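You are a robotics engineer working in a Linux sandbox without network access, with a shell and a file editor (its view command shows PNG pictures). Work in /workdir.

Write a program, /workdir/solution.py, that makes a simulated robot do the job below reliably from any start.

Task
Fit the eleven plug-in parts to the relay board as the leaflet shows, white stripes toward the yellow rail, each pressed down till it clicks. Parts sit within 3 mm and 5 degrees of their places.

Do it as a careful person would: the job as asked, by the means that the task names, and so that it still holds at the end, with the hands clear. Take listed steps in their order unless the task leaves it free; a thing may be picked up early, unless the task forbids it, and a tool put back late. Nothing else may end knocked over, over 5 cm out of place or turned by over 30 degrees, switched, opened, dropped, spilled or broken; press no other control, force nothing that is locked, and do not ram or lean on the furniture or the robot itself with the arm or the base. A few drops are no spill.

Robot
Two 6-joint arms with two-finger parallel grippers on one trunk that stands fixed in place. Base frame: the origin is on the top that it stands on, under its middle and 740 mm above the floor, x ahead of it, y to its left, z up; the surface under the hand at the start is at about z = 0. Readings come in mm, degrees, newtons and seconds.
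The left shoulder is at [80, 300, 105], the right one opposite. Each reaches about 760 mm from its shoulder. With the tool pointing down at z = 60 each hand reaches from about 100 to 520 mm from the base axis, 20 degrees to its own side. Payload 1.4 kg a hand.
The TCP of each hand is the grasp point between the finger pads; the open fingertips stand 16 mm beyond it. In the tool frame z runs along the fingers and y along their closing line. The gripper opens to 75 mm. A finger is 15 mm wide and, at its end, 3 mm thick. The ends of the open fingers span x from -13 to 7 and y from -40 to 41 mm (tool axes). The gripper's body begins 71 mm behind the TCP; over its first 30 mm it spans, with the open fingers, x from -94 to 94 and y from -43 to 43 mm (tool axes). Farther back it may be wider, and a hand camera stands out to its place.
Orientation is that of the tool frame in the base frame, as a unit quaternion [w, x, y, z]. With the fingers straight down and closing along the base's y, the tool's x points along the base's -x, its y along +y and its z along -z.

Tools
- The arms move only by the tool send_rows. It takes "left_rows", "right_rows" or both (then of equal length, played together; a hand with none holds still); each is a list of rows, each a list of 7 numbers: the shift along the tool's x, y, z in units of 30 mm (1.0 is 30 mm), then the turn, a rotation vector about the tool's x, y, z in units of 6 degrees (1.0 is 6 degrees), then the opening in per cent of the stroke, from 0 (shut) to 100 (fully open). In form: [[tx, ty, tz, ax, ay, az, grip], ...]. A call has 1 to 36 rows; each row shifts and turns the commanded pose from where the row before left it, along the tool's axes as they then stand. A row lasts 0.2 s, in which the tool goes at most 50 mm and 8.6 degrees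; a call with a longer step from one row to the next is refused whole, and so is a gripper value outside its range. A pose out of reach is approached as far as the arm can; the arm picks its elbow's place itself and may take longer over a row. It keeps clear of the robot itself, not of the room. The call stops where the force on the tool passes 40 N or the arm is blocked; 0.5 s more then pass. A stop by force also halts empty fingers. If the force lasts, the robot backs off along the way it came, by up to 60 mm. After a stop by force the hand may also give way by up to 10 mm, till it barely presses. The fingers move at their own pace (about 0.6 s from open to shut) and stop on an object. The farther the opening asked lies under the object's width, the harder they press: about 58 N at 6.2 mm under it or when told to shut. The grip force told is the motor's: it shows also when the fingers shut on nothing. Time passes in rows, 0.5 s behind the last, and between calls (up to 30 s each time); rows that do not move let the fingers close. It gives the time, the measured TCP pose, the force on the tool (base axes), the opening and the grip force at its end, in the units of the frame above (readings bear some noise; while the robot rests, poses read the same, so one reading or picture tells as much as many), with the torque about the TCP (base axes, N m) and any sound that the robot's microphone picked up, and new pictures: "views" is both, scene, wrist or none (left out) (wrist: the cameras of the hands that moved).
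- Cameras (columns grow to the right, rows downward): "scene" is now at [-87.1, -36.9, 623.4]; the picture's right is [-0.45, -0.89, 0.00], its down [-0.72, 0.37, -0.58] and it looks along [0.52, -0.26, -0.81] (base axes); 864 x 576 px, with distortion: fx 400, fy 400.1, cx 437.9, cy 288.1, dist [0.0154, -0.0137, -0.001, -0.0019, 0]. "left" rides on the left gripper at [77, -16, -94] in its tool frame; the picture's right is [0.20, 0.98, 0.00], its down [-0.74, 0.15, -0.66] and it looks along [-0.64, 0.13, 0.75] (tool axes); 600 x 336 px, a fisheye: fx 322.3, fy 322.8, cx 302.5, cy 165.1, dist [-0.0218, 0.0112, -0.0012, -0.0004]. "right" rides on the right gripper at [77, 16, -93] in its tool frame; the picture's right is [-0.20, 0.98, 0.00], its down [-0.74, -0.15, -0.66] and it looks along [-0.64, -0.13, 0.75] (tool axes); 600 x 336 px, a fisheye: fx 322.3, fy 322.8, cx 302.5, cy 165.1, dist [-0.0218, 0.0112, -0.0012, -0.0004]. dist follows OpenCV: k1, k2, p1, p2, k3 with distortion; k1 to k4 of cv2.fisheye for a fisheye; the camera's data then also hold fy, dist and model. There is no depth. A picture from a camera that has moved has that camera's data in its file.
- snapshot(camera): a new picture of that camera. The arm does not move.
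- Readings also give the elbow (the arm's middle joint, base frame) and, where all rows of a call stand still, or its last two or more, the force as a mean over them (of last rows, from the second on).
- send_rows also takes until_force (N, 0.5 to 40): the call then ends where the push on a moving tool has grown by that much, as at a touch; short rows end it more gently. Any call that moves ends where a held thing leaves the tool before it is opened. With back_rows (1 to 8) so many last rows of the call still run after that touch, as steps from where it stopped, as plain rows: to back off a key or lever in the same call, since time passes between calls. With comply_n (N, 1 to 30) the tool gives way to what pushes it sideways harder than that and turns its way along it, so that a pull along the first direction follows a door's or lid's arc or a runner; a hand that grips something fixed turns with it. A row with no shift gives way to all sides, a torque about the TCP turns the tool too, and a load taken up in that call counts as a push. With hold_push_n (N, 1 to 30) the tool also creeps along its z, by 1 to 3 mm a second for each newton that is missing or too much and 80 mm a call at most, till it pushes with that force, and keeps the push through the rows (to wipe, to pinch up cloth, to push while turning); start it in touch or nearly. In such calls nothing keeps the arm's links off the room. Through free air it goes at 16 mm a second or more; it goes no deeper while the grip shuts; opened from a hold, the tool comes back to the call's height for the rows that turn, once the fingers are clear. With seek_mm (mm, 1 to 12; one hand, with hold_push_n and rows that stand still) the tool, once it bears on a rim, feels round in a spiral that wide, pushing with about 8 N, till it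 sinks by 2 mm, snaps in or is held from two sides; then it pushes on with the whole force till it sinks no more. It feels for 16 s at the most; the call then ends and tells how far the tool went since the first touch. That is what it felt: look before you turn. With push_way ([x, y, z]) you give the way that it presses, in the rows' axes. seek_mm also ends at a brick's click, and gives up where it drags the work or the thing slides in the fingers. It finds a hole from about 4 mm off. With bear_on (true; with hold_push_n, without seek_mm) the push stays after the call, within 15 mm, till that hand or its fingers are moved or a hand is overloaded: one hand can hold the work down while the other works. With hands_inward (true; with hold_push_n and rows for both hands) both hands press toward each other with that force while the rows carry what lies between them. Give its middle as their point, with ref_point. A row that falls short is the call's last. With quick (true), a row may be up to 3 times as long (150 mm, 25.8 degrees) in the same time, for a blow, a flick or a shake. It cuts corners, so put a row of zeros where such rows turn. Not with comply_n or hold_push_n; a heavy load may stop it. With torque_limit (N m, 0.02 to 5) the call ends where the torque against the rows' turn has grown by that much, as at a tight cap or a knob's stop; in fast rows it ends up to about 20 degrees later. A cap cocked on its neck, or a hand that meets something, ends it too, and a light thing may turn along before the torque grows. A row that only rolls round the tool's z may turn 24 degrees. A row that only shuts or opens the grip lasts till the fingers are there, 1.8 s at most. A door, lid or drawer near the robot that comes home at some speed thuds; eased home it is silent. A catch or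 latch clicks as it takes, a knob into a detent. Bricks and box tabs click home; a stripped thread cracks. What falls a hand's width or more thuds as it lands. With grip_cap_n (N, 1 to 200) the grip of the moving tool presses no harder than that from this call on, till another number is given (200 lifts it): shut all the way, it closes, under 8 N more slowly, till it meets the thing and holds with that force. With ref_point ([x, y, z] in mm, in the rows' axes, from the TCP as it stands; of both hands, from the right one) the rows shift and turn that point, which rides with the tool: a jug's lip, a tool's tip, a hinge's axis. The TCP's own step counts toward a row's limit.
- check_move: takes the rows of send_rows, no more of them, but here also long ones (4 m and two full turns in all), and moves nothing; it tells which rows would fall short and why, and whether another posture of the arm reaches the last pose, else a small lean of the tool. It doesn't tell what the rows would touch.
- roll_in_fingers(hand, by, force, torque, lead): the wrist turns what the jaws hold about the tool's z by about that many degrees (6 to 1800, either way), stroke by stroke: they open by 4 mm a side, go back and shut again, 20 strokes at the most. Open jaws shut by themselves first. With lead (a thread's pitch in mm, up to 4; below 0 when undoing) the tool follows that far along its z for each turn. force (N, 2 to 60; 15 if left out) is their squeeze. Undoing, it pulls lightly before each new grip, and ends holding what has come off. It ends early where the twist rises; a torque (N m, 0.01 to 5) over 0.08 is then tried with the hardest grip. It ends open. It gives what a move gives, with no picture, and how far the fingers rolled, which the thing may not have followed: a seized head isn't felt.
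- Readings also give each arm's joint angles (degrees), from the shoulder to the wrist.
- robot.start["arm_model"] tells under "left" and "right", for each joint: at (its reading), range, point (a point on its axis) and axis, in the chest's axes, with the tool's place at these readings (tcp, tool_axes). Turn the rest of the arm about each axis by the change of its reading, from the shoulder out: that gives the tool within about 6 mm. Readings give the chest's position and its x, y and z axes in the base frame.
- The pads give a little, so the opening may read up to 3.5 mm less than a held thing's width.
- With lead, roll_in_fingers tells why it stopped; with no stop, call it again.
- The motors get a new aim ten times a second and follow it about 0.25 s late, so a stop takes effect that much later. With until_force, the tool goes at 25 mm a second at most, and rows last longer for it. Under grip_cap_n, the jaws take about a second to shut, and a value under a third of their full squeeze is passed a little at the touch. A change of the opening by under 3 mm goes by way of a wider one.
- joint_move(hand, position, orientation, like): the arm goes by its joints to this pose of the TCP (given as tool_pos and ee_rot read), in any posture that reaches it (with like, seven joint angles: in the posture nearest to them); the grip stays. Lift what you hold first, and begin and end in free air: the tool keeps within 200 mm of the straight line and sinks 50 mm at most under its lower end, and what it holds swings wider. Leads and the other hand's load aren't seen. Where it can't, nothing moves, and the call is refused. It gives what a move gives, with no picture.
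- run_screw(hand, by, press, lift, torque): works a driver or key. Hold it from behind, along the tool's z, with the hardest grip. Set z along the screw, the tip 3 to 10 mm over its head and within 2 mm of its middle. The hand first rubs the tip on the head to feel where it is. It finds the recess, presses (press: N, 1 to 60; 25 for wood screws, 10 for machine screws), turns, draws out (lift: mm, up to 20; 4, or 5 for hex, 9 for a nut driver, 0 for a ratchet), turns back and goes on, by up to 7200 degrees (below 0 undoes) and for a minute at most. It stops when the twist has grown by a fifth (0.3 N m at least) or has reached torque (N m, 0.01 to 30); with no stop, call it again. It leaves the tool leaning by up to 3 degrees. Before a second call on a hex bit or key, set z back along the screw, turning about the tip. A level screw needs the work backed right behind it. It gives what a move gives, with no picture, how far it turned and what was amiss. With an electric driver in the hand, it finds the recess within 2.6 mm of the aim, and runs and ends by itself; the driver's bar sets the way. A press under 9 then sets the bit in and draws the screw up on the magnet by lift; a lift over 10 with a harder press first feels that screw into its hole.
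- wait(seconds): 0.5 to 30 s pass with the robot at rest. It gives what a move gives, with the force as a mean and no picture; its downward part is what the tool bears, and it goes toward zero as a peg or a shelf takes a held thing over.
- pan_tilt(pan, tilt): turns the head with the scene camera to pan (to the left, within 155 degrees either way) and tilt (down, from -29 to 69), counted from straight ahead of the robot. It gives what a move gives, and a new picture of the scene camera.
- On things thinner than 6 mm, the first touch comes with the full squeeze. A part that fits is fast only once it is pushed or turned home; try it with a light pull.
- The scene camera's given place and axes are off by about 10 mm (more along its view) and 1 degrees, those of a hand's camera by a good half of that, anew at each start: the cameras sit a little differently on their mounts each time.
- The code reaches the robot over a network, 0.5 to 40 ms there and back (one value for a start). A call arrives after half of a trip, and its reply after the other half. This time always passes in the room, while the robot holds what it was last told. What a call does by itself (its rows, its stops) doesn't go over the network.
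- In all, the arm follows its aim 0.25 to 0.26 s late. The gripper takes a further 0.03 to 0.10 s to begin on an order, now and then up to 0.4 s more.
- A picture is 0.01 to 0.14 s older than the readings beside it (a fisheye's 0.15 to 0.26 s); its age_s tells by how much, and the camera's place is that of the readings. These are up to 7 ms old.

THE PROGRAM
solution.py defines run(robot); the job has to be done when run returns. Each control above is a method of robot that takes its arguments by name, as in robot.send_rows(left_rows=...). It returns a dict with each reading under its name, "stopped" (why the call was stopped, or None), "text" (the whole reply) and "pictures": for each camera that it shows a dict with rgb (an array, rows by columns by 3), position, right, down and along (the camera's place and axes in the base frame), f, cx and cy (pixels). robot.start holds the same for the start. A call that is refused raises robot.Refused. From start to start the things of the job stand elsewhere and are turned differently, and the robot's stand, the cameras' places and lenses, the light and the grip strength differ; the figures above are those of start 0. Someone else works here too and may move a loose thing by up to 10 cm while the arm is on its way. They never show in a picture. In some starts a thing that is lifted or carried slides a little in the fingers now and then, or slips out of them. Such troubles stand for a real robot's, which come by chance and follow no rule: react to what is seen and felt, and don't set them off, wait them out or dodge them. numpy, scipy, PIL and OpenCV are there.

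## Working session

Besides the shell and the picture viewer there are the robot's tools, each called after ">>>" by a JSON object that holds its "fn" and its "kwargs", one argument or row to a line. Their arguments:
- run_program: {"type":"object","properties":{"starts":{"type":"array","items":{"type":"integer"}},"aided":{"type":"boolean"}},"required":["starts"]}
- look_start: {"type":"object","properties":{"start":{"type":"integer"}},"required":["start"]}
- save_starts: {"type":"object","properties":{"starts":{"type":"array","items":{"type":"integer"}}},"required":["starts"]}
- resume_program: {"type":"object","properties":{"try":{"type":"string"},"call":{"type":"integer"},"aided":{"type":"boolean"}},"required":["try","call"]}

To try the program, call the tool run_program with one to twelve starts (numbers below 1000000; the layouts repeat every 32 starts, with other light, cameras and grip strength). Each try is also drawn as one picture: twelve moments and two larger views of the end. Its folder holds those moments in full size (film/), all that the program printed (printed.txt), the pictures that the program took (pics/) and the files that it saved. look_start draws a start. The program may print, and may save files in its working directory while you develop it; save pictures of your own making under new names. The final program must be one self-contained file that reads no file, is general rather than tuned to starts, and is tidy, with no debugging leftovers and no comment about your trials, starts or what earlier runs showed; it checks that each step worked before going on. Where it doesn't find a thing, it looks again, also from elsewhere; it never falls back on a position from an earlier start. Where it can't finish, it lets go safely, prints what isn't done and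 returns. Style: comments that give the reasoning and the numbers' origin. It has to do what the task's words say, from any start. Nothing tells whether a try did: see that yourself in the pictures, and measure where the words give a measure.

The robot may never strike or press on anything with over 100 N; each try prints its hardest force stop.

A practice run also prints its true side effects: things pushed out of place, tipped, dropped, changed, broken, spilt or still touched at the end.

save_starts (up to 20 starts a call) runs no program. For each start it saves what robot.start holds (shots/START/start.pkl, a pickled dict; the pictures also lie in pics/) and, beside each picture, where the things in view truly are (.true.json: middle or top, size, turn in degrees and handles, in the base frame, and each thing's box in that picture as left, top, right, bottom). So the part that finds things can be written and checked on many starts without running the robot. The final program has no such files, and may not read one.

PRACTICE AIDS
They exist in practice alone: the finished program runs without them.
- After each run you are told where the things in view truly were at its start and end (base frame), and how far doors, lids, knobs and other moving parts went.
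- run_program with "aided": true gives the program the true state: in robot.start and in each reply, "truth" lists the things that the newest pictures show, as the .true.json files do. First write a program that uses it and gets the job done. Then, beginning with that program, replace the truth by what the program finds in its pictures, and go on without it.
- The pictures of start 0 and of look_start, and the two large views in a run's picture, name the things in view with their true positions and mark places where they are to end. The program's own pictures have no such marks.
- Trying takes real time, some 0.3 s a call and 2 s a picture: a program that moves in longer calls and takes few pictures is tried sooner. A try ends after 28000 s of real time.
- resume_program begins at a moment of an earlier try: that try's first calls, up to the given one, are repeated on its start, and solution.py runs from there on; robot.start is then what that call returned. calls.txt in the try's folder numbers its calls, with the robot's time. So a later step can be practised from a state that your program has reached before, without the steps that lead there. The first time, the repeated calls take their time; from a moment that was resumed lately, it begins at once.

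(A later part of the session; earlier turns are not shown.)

View /workdir/runs/048_start139/film.png

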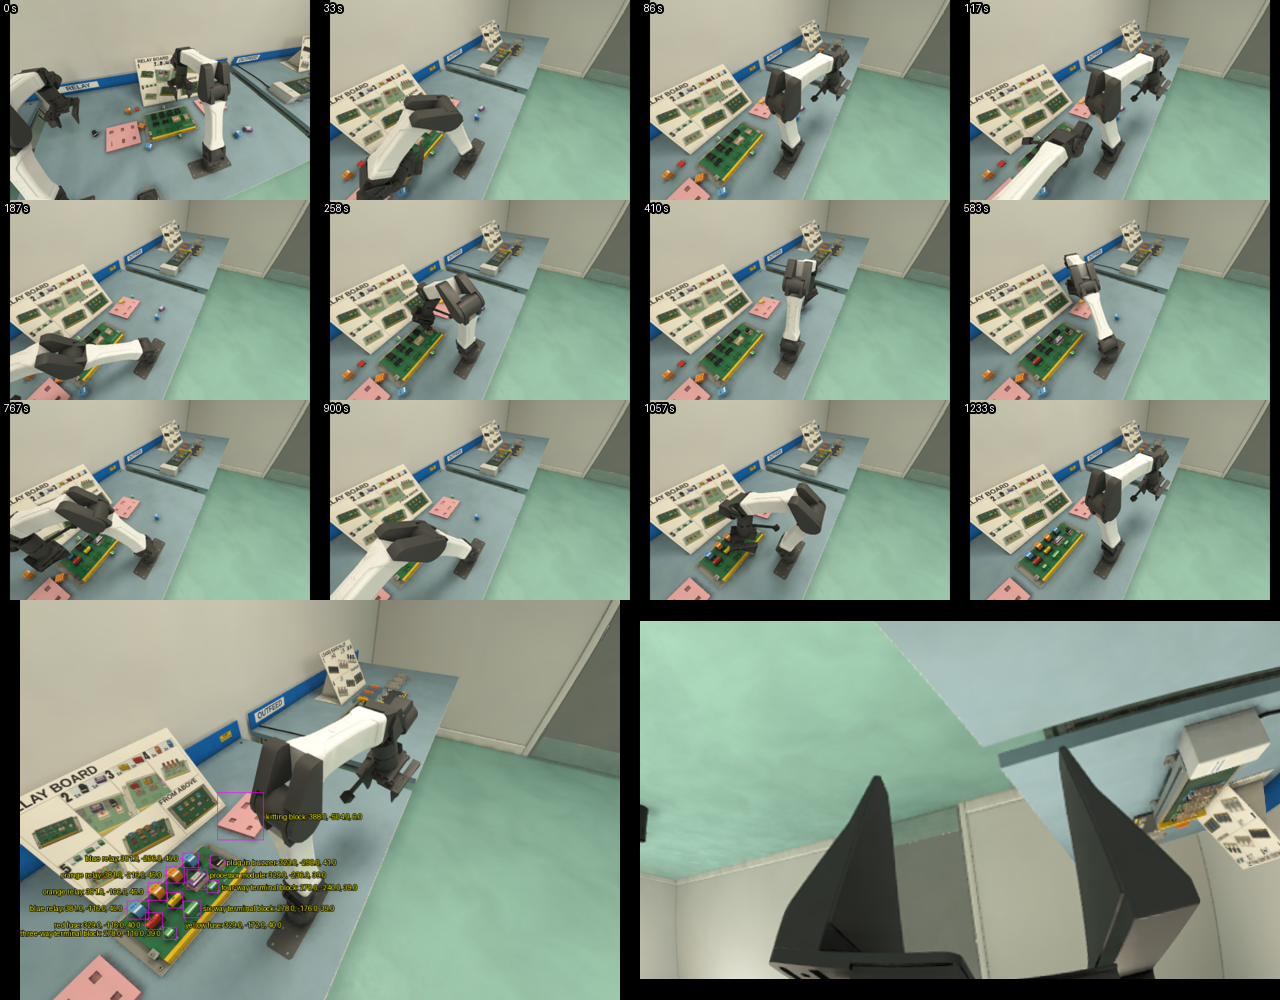

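>>> {"fn": "run_program", "kwargs": {
  "starts": [140,145,151,155,146]
}}

```text
start 140: the program ran to its end; ended at 208 s after 87 calls; force stops 0; side effects: none; picture: runs/049_start140/film.png
truly, at the start (base frame, mm): blue relay middle [447.0, 237.0, 19.0], turned -84.0 degrees; orange relay middle [122.0, -122.0, 19.0], turned 115.0 degrees; orange relay middle [462.0, -56.0, 19.0], turned 47.0 degrees; blue relay middle [195.0, -500.0, 19.0], turned 100.0 degrees; red fuse middle [239.0, 216.0, 5.0], turned -74.0 degrees; yellow fuse middle [406.0, -510.0, 13.0], turned 130.0 degrees; processor module middle [354.0, -361.0, 13.0], turned -19.0 degrees; plug-in buzzer middle [299.0, -36.0, 14.0], turned -138.0 degrees; three-way terminal block middle [525.0, -573.0, 13.0], turned 170.0 degrees; six-way terminal block middle [578.0, -506.0, 13.0], turned 84.0 degrees; four-way terminal block middle [181.0, 111.0, 13.0], turned -39.0 degrees; kitting block middle [325.0, -470.0, 6.0], turned -90.0 degrees; kitting block middle [325.0, 70.0, 6.0], turned -90.0 degrees
truly, at the end (base frame, mm): blue relay middle [447.0, 237.0, 19.0], turned -84.0 degrees; orange relay middle [122.0, -122.0, 19.0], turned 115.0 degrees; orange relay middle [462.0, -56.0, 19.0], turned 47.0 degrees; blue relay middle [195.0, -500.0, 19.0], turned 100.0 degrees; red fuse middle [239.0, 216.0, 5.0], turned -74.0 degrees; processor module middle [354.0, -361.0, 13.0], turned -19.0 degrees; plug-in buzzer middle [-41.0, -558.0, 14.0], turned 88.0 degrees; three-way terminal block middle [525.0, -573.0, 13.0], turned 170.0 degrees; six-way terminal block middle [578.0, -506.0, 13.0], turned 84.0 degrees; kitting block middle [325.0, -470.0, 6.0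], turned -90.0 degrees
setback at getting ready: the right arm cannot be drawn back
setback at BZ1: the buzzer is not where it was
setback at BZ1: the right arm did not arrive: stopped in row 17 (right hand): the arm was blocked; the commanded pose is now the measured one
setback at BZ1: the right arm did not arrive: stopped in row 3 (right hand): the arm was blocked; the commanded pose is now the measured one
setback at BZ1: the right arm did not arrive: stopped in row 3 (right hand): the arm was blocked; the commanded pose is now the measured one
setback at BZ1: the right arm did not arrive: stopped in row 3 (right hand): the arm was blocked; the commanded pose is now the measured one
setback at BZ1: the right arm did not arrive: stopped in row 3 (right hand): the arm was blocked; the commanded pose is now the measured one
setback at BZ1: the right arm did not arrive: stopped in row 3 (right hand): the arm was blocked; the commanded pose is now the measured one
the right arm cannot move
not fitted: BZ1 (buzzer), U1 (processor module), F1 (red fuse), F2 (yellow fuse), K1 (blue relay), K2 (orange relay), K3 (orange relay), K4 (blue relay), X1 (3-way terminal block), X2 (6-way terminal block), X3 (4-way terminal block)

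start 145: the program ran to its end; ended at 1014 s after 562 calls; force stops 0; side effects: none; picture: runs/049_start145/film.png
truly, at the start (base frame, mm): blue relay middle [146.0, 119.0, 19.0], turned -4.0 degrees; orange relay middle [133.0, -152.0, 19.0], turned -130.0 degrees; orange relay middle [320.0, 209.0, 19.0], turned 53.0 degrees; blue relay middle [460.0, -322.0, 19.0], turned 109.0 degrees; red fuse middle [223.0, 43.0, 5.0], turned -66.0 degrees; yellow fuse middle [414.0, -589.0, 5.0], turned -100.0 degrees; processor module middle [276.0, -617.0, 13.0], turned -18.0 degrees; plug-in buzzer middle [220.0, -175.0, 16.0], turned 110.0 degrees; three-way terminal block middle [351.0, -590.0, 13.0], turned 172.0 degrees; six-way terminal block middle [461.0, -176.0, 13.0], turned 116.0 degrees; four-way terminal block middle [444.0, 188.0, 13.0], turned 45.0 degrees; kitting block middle [325.0, -470.0, 6.0], turned -90.0 degrees; kitting block middle [325.0, 70.0, 6.0], turned -90.0 degrees; leaflet middle [631.0, -166.0, 133.0], turned -91.0 degrees
truly, at the end (base frame, mm): blue relay middle [381.0, -266.0, 45.0], turned -90.0 degrees; orange relay middle [381.0, -166.0, 45.0], turned -90.0 degrees; orange relay middle [381.0, -216.0, 45.0], turned -90.0 degrees; blue relay middle [381.0, -116.0, 45.0], turned -90.0 degrees; red fuse middle [329.0, -115.0, 40.0], turned 90.0 degrees; yellow fuse middle [329.0, -172.0, 40.0], turned 90.0 degrees; processor module middle [329.0, -236.0, 39.0], turned -90.0 degrees; plug-in buzzer middle [323.0, -298.0, 41.0], turned -89.0 degrees; three-way terminal block middle [278.0, -116.0, 39.0], turned -90.0 degrees; six-way terminal block middle [278.0, -176.0, 39.0], turned -90.0 degrees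; four-way terminal block middle [278.0, -240.0, 39.0], turned -89.0 degrees; kitting block middle [325.0, -470.0, 6.0], turned -90.0 degrees
setback at F2: the yellow fuse has slipped out
all eleven parts are fitted

start 151: the program ran to its end; ended at 1078 s after 606 calls; force stops 0; side effects: none; picture: runs/049_start151/film.png
truly, at the start (base frame, mm): blue relay middle [416.0, 201.0, 19.0], turned 91.0 degrees; orange relay middle [429.0, 112.0, 19.0], turned 71.0 degrees; orange relay middle [324.0, -53.0, 23.0], turned -35.0 degrees; blue relay middle [512.0, -502.0, 19.0], turned -107.0 degrees; red fuse middle [243.0, 162.0, 5.0], turned -107.0 degrees; yellow fuse middle [254.0, -441.0, 9.0], turned -109.0 degrees; processor module middle [170.0, -476.0, 13.0], turned 107.0 degrees; plug-in buzzer middle [205.0, -308.0, 16.0], turned 176.0 degrees; three-way terminal block middle [378.0, -571.0, 13.0], turned 52.0 degrees; six-way terminal block middle [183.0, -249.0, 13.0], turned 5.0 degrees; four-way terminal block middle [212.0, -168.0, 13.0], turned -178.0 degrees; kitting block middle [336.0, -462.0, 6.0], turned -93.0 degrees; kitting block middle [325.0, 70.0, 6.0], turned -90.0 degrees
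truly, at the end (base frame, mm): blue relay middle [381.0, -266.0, 45.0], turned -90.0 degrees; orange relay middle [381.0, -216.0, 45.0], turned -90.0 degrees; orange relay middle [381.0, -166.0, 45.0], turned -90.0 degrees; blue relay middle [381.0, -116.0, 45.0], turned -90.0 degrees; red fuse middle [329.0, -116.0, 40.0], turned 90.0 degrees; yellow fuse middle [329.0, -172.0, 40.0], turned 90.0 degrees; processor module middle [329.0, -236.0, 39.0], turned -90.0 degrees; plug-in buzzer middle [323.0, -298.0, 41.0], turned -90.0 degrees; three-way terminal block middle [278.0, -116.0, 39.0], turned -90.0 degrees; six-way terminal block middle [278.0, -176.0, 39.0], turned -90.0 degrees; four-way terminal block middle [278.0, -240.0, 39.0], turned -90.0 degrees; kitting block middle [336.0, -462.0, 6.0], turned -93.0 degrees
setback at F1: the red fuse is not where it was
all eleven parts are fitted

start 155: the program ran to its end; ended at 1117 s after 620 calls; force stops 0; side effects: none; picture: runs/049_start155/film.png
truly, at the start (base frame, mm): blue relay middle [419.0, 66.0, 19.0], turned -6.0 degrees; orange relay middle [360.0, 97.0, 19.0], turned -123.0 degrees; orange relay middle [252.0, -152.0, 18.0], turned 50.0 degrees; blue relay middle [780.0, -397.0, 19.0], turned 46.0 degrees; red fuse middle [399.0, -50.0, 5.0], turned -165.0 degrees; yellow fuse middle [571.0, -222.0, 5.0], turned -163.0 degrees; processor module middle [615.0, -293.0, 13.0], turned 44.0 degrees; plug-in buzzer middle [480.0, -108.0, 16.0], turned -40.0 degrees; three-way terminal block middle [426.0, -439.0, 13.0], turned -97.0 degrees; six-way terminal block middle [342.0, -395.0, 13.0], turned 26.0 degrees; four-way terminal block middle [317.0, 29.0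, 13.0], turned -3.0 degrees; kitting block middle [598.0, -421.0, 6.0], turned -45.0 degrees; leaflet middle [660.0, -97.0, 133.0], turned -46.0 degrees; kitting block middle [216.0, -39.0, 6.0], turned -45.0 degrees
truly, at the end (base frame, mm): blue relay middle [387.0, -131.0, 45.0], turned -45.0 degrees; orange relay middle [422.0, -166.0, 45.0], turned -45.0 degrees; orange relay middle [457.0, -202.0, 45.0], turned -45.0 degrees; blue relay middle [493.0, -237.0, 45.0], turned -45.0 degrees; red fuse middle [350.0, -167.0, 40.0], turned 135.0 degrees; yellow fuse middle [389.0, -207.0, 40.0], turned 135.0 degrees; processor module middle [435.0, -253.0, 39.0], turned -46.0 degrees; plug-in buzzer middle [474.0, -301.0, 41.0], turned -46.0 degrees; three-way terminal block middle [314.0, -204.0, 39.0], turned -46.0 degrees; six-way terminal block middle [356.0, -246.0, 39.0], turned -46.0 degrees; four-way terminal block middle [402.0, -291.0, 39.0], turned -45.0 degrees
all eleven parts are fitted

start 146: the program ran to its end; ended at 1663 s after 827 calls; force stops 0; side effects: none; picture: runs/049_start146/film.png
truly, at the start (base frame, mm): blue relay middle [319.0, -268.0, 19.0], turned -178.0 degrees; orange relay middle [356.0, 6.0, 19.0], turned 81.0 degrees; orange relay middle [299.0, -132.0, 23.0], turned -15.0 degrees; blue relay middle [452.0, -433.0, 19.0], turned 151.0 degrees; red fuse middle [205.0, 137.0, 5.0], turned -151.0 degrees; yellow fuse middle [641.0, -206.0, 5.0], turned 170.0 degrees; processor module middle [805.0, -292.0, 13.0], turned 87.0 degrees; plug-in buzzer middle [138.0, 44.0, 16.0], turned -160.0 degrees; six-way terminal block middle [783.0, -418.0, 13.0], turned -6.0 degrees; four-way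 terminal block middle [189.0, -122.0, 8.0], turned 152.0 degrees; kitting block middle [633.0, -385.0, 6.0], turned -45.0 degrees; kitting block middle [223.0, -12.0, 6.0], turned -43.0 degrees; leaflet middle [666.0, 15.0, 133.0], turned -39.0 degrees
truly, at the end (base frame, mm): blue relay middle [528.0, -201.0, 45.0], turned -45.0 degrees; orange relay middle [493.0, -166.0, 45.0], turned -45.0 degrees; orange relay middle [458.0, -131.0, 45.0], turned -45.0 degrees; blue relay middle [422.0, -95.0, 45.0], turned -45.0 degrees; red fuse middle [386.0, -132.0, 40.0], turned 135.0 degrees; yellow fuse middle [425.0, -172.0, 40.0], turned 135.0 degrees; processor module middle [470.0, -217.0, 39.0], turned -45.0 degrees; plug-in buzzer middle [510.0, -265.0, 41.0], turned -46.0 degrees; three-way terminal block middle [349.0, -168.0, 39.0], turned -45.0 degrees; six-way terminal block middle [392.0, -211.0, 39.0], turned -45.0 degrees; four-way terminal block middle [437.0, -256.0, 39.0], turned -45.0 degrees
all eleven parts are fitted
```

```bash
cd /workdir; md5sum solution.py; cut -c1-170 runs/049_start140/calls.txt | sed -n 1,90p; ls runs/049_start140 runs/049_start140/pics | head -70
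```

```text
243f5d0c7c813b9106c12a0ae057aedf  solution.py
1 5.5 s send_rows
2 9.8 s send_rows
3 10.8 s send_rows
4 12.2 s pan_tilt
5 13.9 s pan_tilt
6 15.9 s pan_tilt
7 22.2 s send_rows
8 23.2 s wait
9 23.3 s snapshot
10 33.3 s send_rows
11 34.2 s send_rows
12 35.2 s wait
13 35.3 s snapshot
14 42.1 s send_rows
15 43.2 s wait
16 43.2 s snapshot
17 47.4 s send_rows
18 48.5 s wait
19 48.5 s snapshot
20 56.7 s send_rows
21 57.8 s wait
22 57.8 s snapshot
23 61.8 s send_rows
24 62.9 s wait
25 62.9 s snapshot
26 72.1 s send_rows
27 74.2 s send_rows
28 75.2 s wait
29 75.2 s snapshot
30 82.9 s send_rows
31 84.2 s pan_tilt
32 86.0 s pan_tilt
33 88.0 s pan_tilt
34 96.0 s send_rows
35 97.0 s wait
36 97.0 s snapshot
37 100.6 s send_rows
38 101.7 s wait
39 101.7 s snapshot
40 110.7 s send_rows
41 111.8 s wait
42 111.8 s snapshot
43 115.7 s send_rows
44 116.7 s wait
45 116.7 s snapshot
46 121.0 s send_rows
47 122.1 s wait
48 122.1 s snapshot
49 127.1 s send_rows
50 128.1 s wait
51 128.1 s snapshot
52 131.2 s send_rows
53 132.2 s wait
54 132.2 s snapshot
55 148.6 s send_rows
56 149.7 s wait
57 149.7 s snapshot
58 151.2 s send_rows
59 153.1 s send_rows
60 154.1 s send_rows
61 154.8 s send_rows
62 156.2 s send_rows
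63 157.2 s wait
64 157.2 s snapshot
65 167.1 s send_rows
66 168.2 s wait
67 168.2 s snapshot
68 170.2 s send_rows
69 171.6 s send_rows
70 172.6 s send_rows
71 173.3 s send_rows
72 174.8 s send_rows
73 176.6 s send_rows
74 177.7 s wait
75 177.7 s snapshot
76 187.9 s send_rows
77 188.8 s send_rows
78 189.9 s wait
79 189.9 s snapshot
80 191.6 s send_rows
81 196.6 s send_rows
82 198.4 s send_rows
83 200.2 s send_rows
84 202.0 s send_rows
85 203.9 s send_rows
86 205.7 s send_rows
87 207.5 s send_rows
runs/049_start140:
calls.txt
film
film.png
pics
printed.txt
solution.py

runs/049_start140/pics:
000_left.json
000_left.png
000_right.json
000_right.png
000_scene.json
000_scene.png
006_scene.json
006_scene.png
007_scene.json
007_scene.png
008_scene.json
008_scene.png
012_right.json
012_right.png
017_right.json
017_right.png
021_right.json
021_right.png
025_right.json
025_right.png
029_right.json
029_right.png
033_right.json
033_right.png
038_right.json
038_right.png
041_scene.json
041_scene.png
042_scene.json
042_scene.png
043_scene.json
043_scene.png
047_right.json
047_right.png
051_right.json
051_right.png
055_right.json
055_right.png
059_right.json
059_right.png
062_right.json
062_right.png
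066_right.json
066_right.png
069_right.json
069_right.png
073_right.json
073_right.png
081_right.json
081_right.png
085_right.json
085_right.png
094_right.json
094_right.png
099_right.json
099_right.png
```

View /workdir/runs/049_start140/film.png

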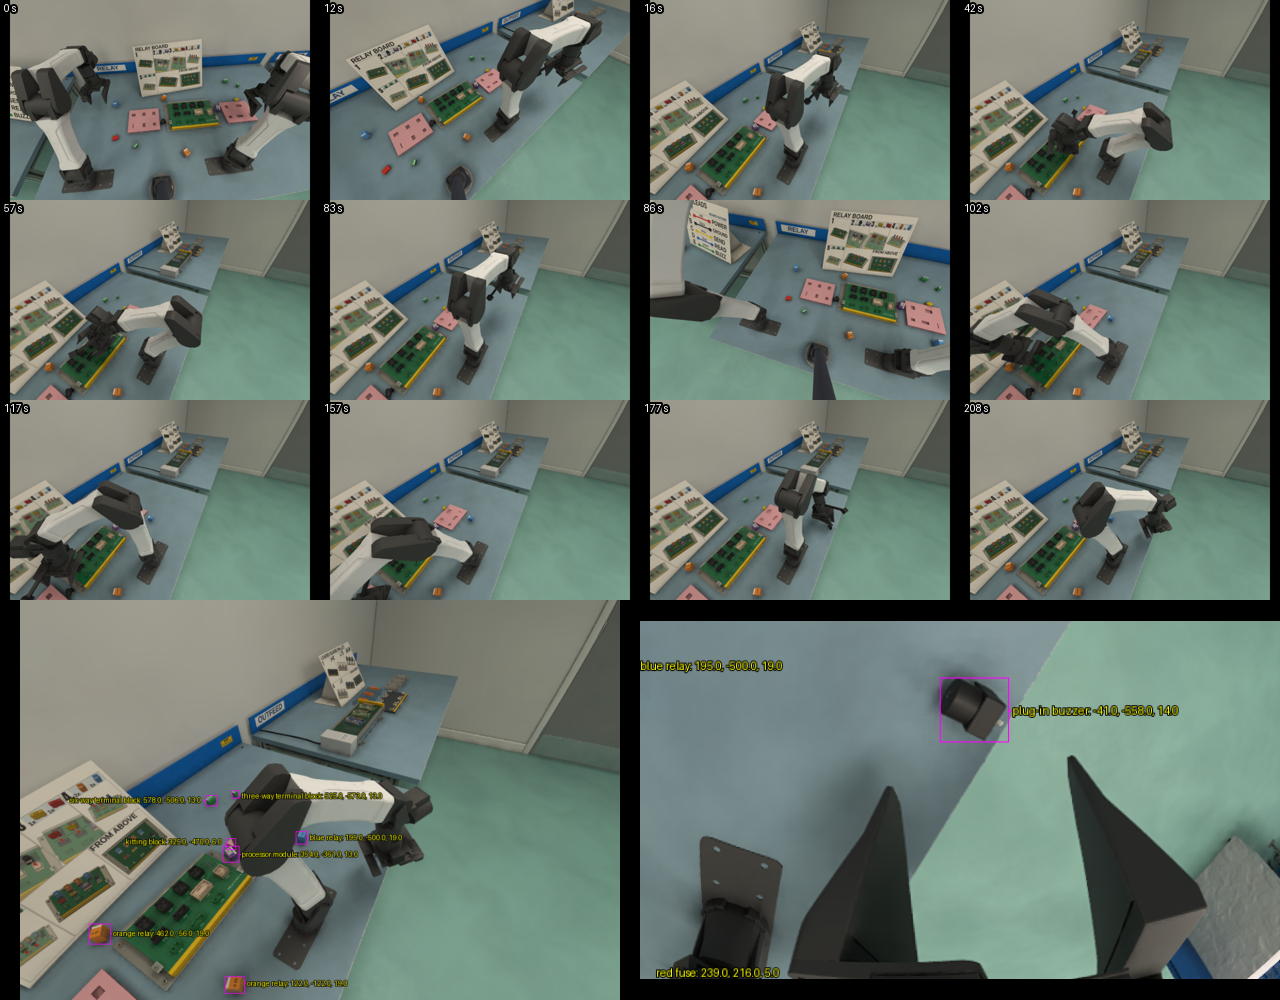

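```bash
cd /workdir; md5sum solution.py tmp/final_048.py; ls src dev; grep -n "def bare_places" -A70 src/60_cell.py
```

```text
243f5d0c7c813b9106c12a0ae057aedf  solution.py
243f5d0c7c813b9106c12a0ae057aedf  tmp/final_048.py
dev:
ba2.py
ba_board.py
ba_fing.py
ba_parts.py
base0.py
bench_locate.py
bench_recheck.py
boards.pkl
build.py
cases.py
ds.py
dv.py
ed.py
eng0.py
exp1.py
exp10.py
exp11.py
exp12.py
exp2.py
exp22.py
exp3.py
exp4.py
exp5.py
exp6.py
exp7.py
exp8.py
exp9.py
exp_drop.py
exp_fr.py
exp_k.py
exp_res.py
exp_rp.py
exp_x.py
fake.py
kfit.py
lag.py
lg.sh
lib.py
lib_old.py
lint.py
mont.py
plans.py
rec.py
replay8.py
res.sh
see.py
sfit.py
sights.py
smoke.py

src:
10_geometry.py
20_models.py
22_parts.py
30_picture.py
40_arm.py
44_survey.py
46_room.py
50_find.py
52_locate.py
54_spot.py
60_cell.py
64_inventory.py
70_grasp.py
72_rough.py
74_plan.py
78_hands.py
82_job.py
123:    def bare_places(self):
124-        """Free places on the bench where the hands can stand in the most attitudes: one for
125-        each arm, and two for both."""
126-        inner = cv2.erode(self.bare.astype(np.uint8), np.ones((7, 7))) > 0
127-        points = BENCH_GRID[::3, ::3][inner[::3, ::3]]
128-        blocks = self.obstacles(None, alone=True)
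129-        free = gaps(blocks, points[:, None] + UP, np.zeros(1), 90).min(1)
130-        points, free = points[free > 40], free[free > 40]
131-        scopes = []
132-        for arm in self.arms.values():
133-            headings = np.array([about_z(heading_of(point - arm.base)) for point in points])
134-            tools = np.tile(np.eye(4), (len(points), len(LEANING), 1, 1))
135-            tools[..., :3, :3] = headings[:, None] @ LEANING
136-            tools[..., :3, 3] = points[:, None] + 14 * UP - 8 * tools[..., :3, 2]
137-            costs = hold_costs(self.room(arm, alone=True), tools, 30.0, 5)
138-            scopes.append((1 / costs).sum(1) * (1 + free / 90))
139-        places = []
140-        for scope in (*scopes, *[np.minimum(*scopes) + 0.1 * np.sqrt(np.prod(scopes, 0))] * 2):
141-            scope = scope * np.all([np.linalg.norm(points - place, axis=1) > 80 for place in places] + [scope > 0], 0)
142-            if scope.any():
143-                places.append(points[scope.argmax()])
144-        return places
145-
146-    # ---- moving
147-
148-    def way_to(self, arm, posture, opening=None, alone=False):
149-        wide = arm.load.width if arm.load else max(arm.opening if opening is None else opening, arm.width)
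150-        if arm.spare(posture) < 0 or own_gaps(arm, posture[None], wide)[0] < 0:
151-            return None
152-        room = self.room(arm, travel=True, alone=alone)
153-        return room.route(arm.posture, posture, wide, arm.load and arm.load.spheres)
154-
155-    def can_go(self, arm, posture, opening=None):
156-        return self.way_to(arm, posture, opening, alone=True) is not None
157-
158-    def other(self, arm):
159-        return next(other for other in self.arms.values() if other is not arm)
160-
161-    def go(self, arm, posture, opening=None):
162-        """Swing to a posture by a free way, after the other arm has made room."""
163-        if not self.other(arm).parked:
164-            self.park(self.other(arm))
165-        arm.parked = False
166-        for _ in range(3):
167-            way = self.way_to(arm, posture, opening)
168-            if way is None:
169-                raise Setback("no free way")
170-            arrived = arm.swing(way, opening=opening, rest=1)
171-            self.check_grip(arm)
172-            if arrived:
173-                return
174-            if arm.reply["stopped"]:
175-                break
176-        raise Setback(f"the {arm.hand} arm did not arrive: {arm.reply['stopped']}")
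177-
178-    def check_grip(self, arm):
179-        """If the part has left the fingers, it is sought under them."""
180-        load = arm.load
181-        if load and (arm.width < min(4, load.width - 5) or "left the" in (arm.reply["stopped"] or "")):
182-            arm.load = None
183-            self.spots.append(Spot(load.kind.colour, arm.tool[:3, 3] * [1, 1, 0] + 12 * UP, 500))
184-            raise Setback(f"the {load.kind.name} has slipped out")
185-
186-    def park(self, arm):
187-        way = self.room(arm, travel=True).route(arm.posture, PARKED[arm.hand], STROKE)
188-        if way is None or not arm.swing(way, opening=STROKE):
189-            raise Setback(f"the {arm.hand} arm cannot be drawn back")
190-        arm.parked = True
191-
192-    def viewpoints(self, arm, point, distances, above=0.2):
193-        """Free postures in which the camera sees a point `above` (radians) the picture's middle,
```

```bash
cd /workdir; ls runs | tail -20; cat runs/049_start140/printed.txt; cut -c1-200 runs/049_start140/calls.txt | head -100
```

```text
044_start104
044_start116
044_start118
044_start99
045_start101
045_start120
045_start124
045_start97
046_start97
047_start97
048_start128
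048_start135
048_start137
048_start139
048_start154
049_start140
049_start145
049_start146
049_start151
049_start155
setback at getting ready: the right arm cannot be drawn back
setback at BZ1: the buzzer is not where it was
setback at BZ1: the right arm did not arrive: stopped in row 17 (right hand): the arm was blocked; the commanded pose is now the measured one
setback at BZ1: the right arm did not arrive: stopped in row 3 (right hand): the arm was blocked; the commanded pose is now the measured one
setback at BZ1: the right arm did not arrive: stopped in row 3 (right hand): the arm was blocked; the commanded pose is now the measured one
setback at BZ1: the right arm did not arrive: stopped in row 3 (right hand): the arm was blocked; the commanded pose is now the measured one
setback at BZ1: the right arm did not arrive: stopped in row 3 (right hand): the arm was blocked; the commanded pose is now the measured one
setback at BZ1: the right arm did not arrive: stopped in row 3 (right hand): the arm was blocked; the commanded pose is now the measured one
the right arm cannot move
not fitted: BZ1 (buzzer), U1 (processor module), F1 (red fuse), F2 (yellow fuse), K1 (blue relay), K2 (orange relay), K3 (orange relay), K4 (blue relay), X1 (3-way terminal block), X2 (6-way terminal block), X3 (4-way terminal block)
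1 5.5 s send_rows
2 9.8 s send_rows
3 10.8 s send_rows
4 12.2 s pan_tilt
5 13.9 s pan_tilt
6 15.9 s pan_tilt
7 22.2 s send_rows
8 23.2 s wait
9 23.3 s snapshot
10 33.3 s send_rows
11 34.2 s send_rows
12 35.2 s wait
13 35.3 s snapshot
14 42.1 s send_rows
15 43.2 s wait
16 43.2 s snapshot
17 47.4 s send_rows
18 48.5 s wait
19 48.5 s snapshot
20 56.7 s send_rows
21 57.8 s wait
22 57.8 s snapshot
23 61.8 s send_rows
24 62.9 s wait
25 62.9 s snapshot
26 72.1 s send_rows
27 74.2 s send_rows
28 75.2 s wait
29 75.2 s snapshot
30 82.9 s send_rows
31 84.2 s pan_tilt
32 86.0 s pan_tilt
33 88.0 s pan_tilt
34 96.0 s send_rows
35 97.0 s wait
36 97.0 s snapshot
37 100.6 s send_rows
38 101.7 s wait
39 101.7 s snapshot
40 110.7 s send_rows
41 111.8 s wait
42 111.8 s snapshot
43 115.7 s send_rows
44 116.7 s wait
45 116.7 s snapshot
46 121.0 s send_rows
47 122.1 s wait
48 122.1 s snapshot
49 127.1 s send_rows
50 128.1 s wait
51 128.1 s snapshot
52 131.2 s send_rows
53 132.2 s wait
54 132.2 s snapshot
55 148.6 s send_rows
56 149.7 s wait
57 149.7 s snapshot
58 151.2 s send_rows
59 153.1 s send_rows
60 154.1 s send_rows
61 154.8 s send_rows
62 156.2 s send_rows
63 157.2 s wait
64 157.2 s snapshot
65 167.1 s send_rows
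66 168.2 s wait
67 168.2 s snapshot
68 170.2 s send_rows
69 171.6 s send_rows
70 172.6 s send_rows
71 173.3 s send_rows
72 174.8 s send_rows
73 176.6 s send_rows
74 177.7 s wait
75 177.7 s snapshot
76 187.9 s send_rows
77 188.8 s send_rows
78 189.9 s wait
79 189.9 s snapshot
80 191.6 s send_rows
81 196.6 s send_rows
82 198.4 s send_rows
83 200.2 s send_rows
84 202.0 s send_rows
85 203.9 s send_rows
86 205.7 s send_rows
87 207.5 s send_rows
```

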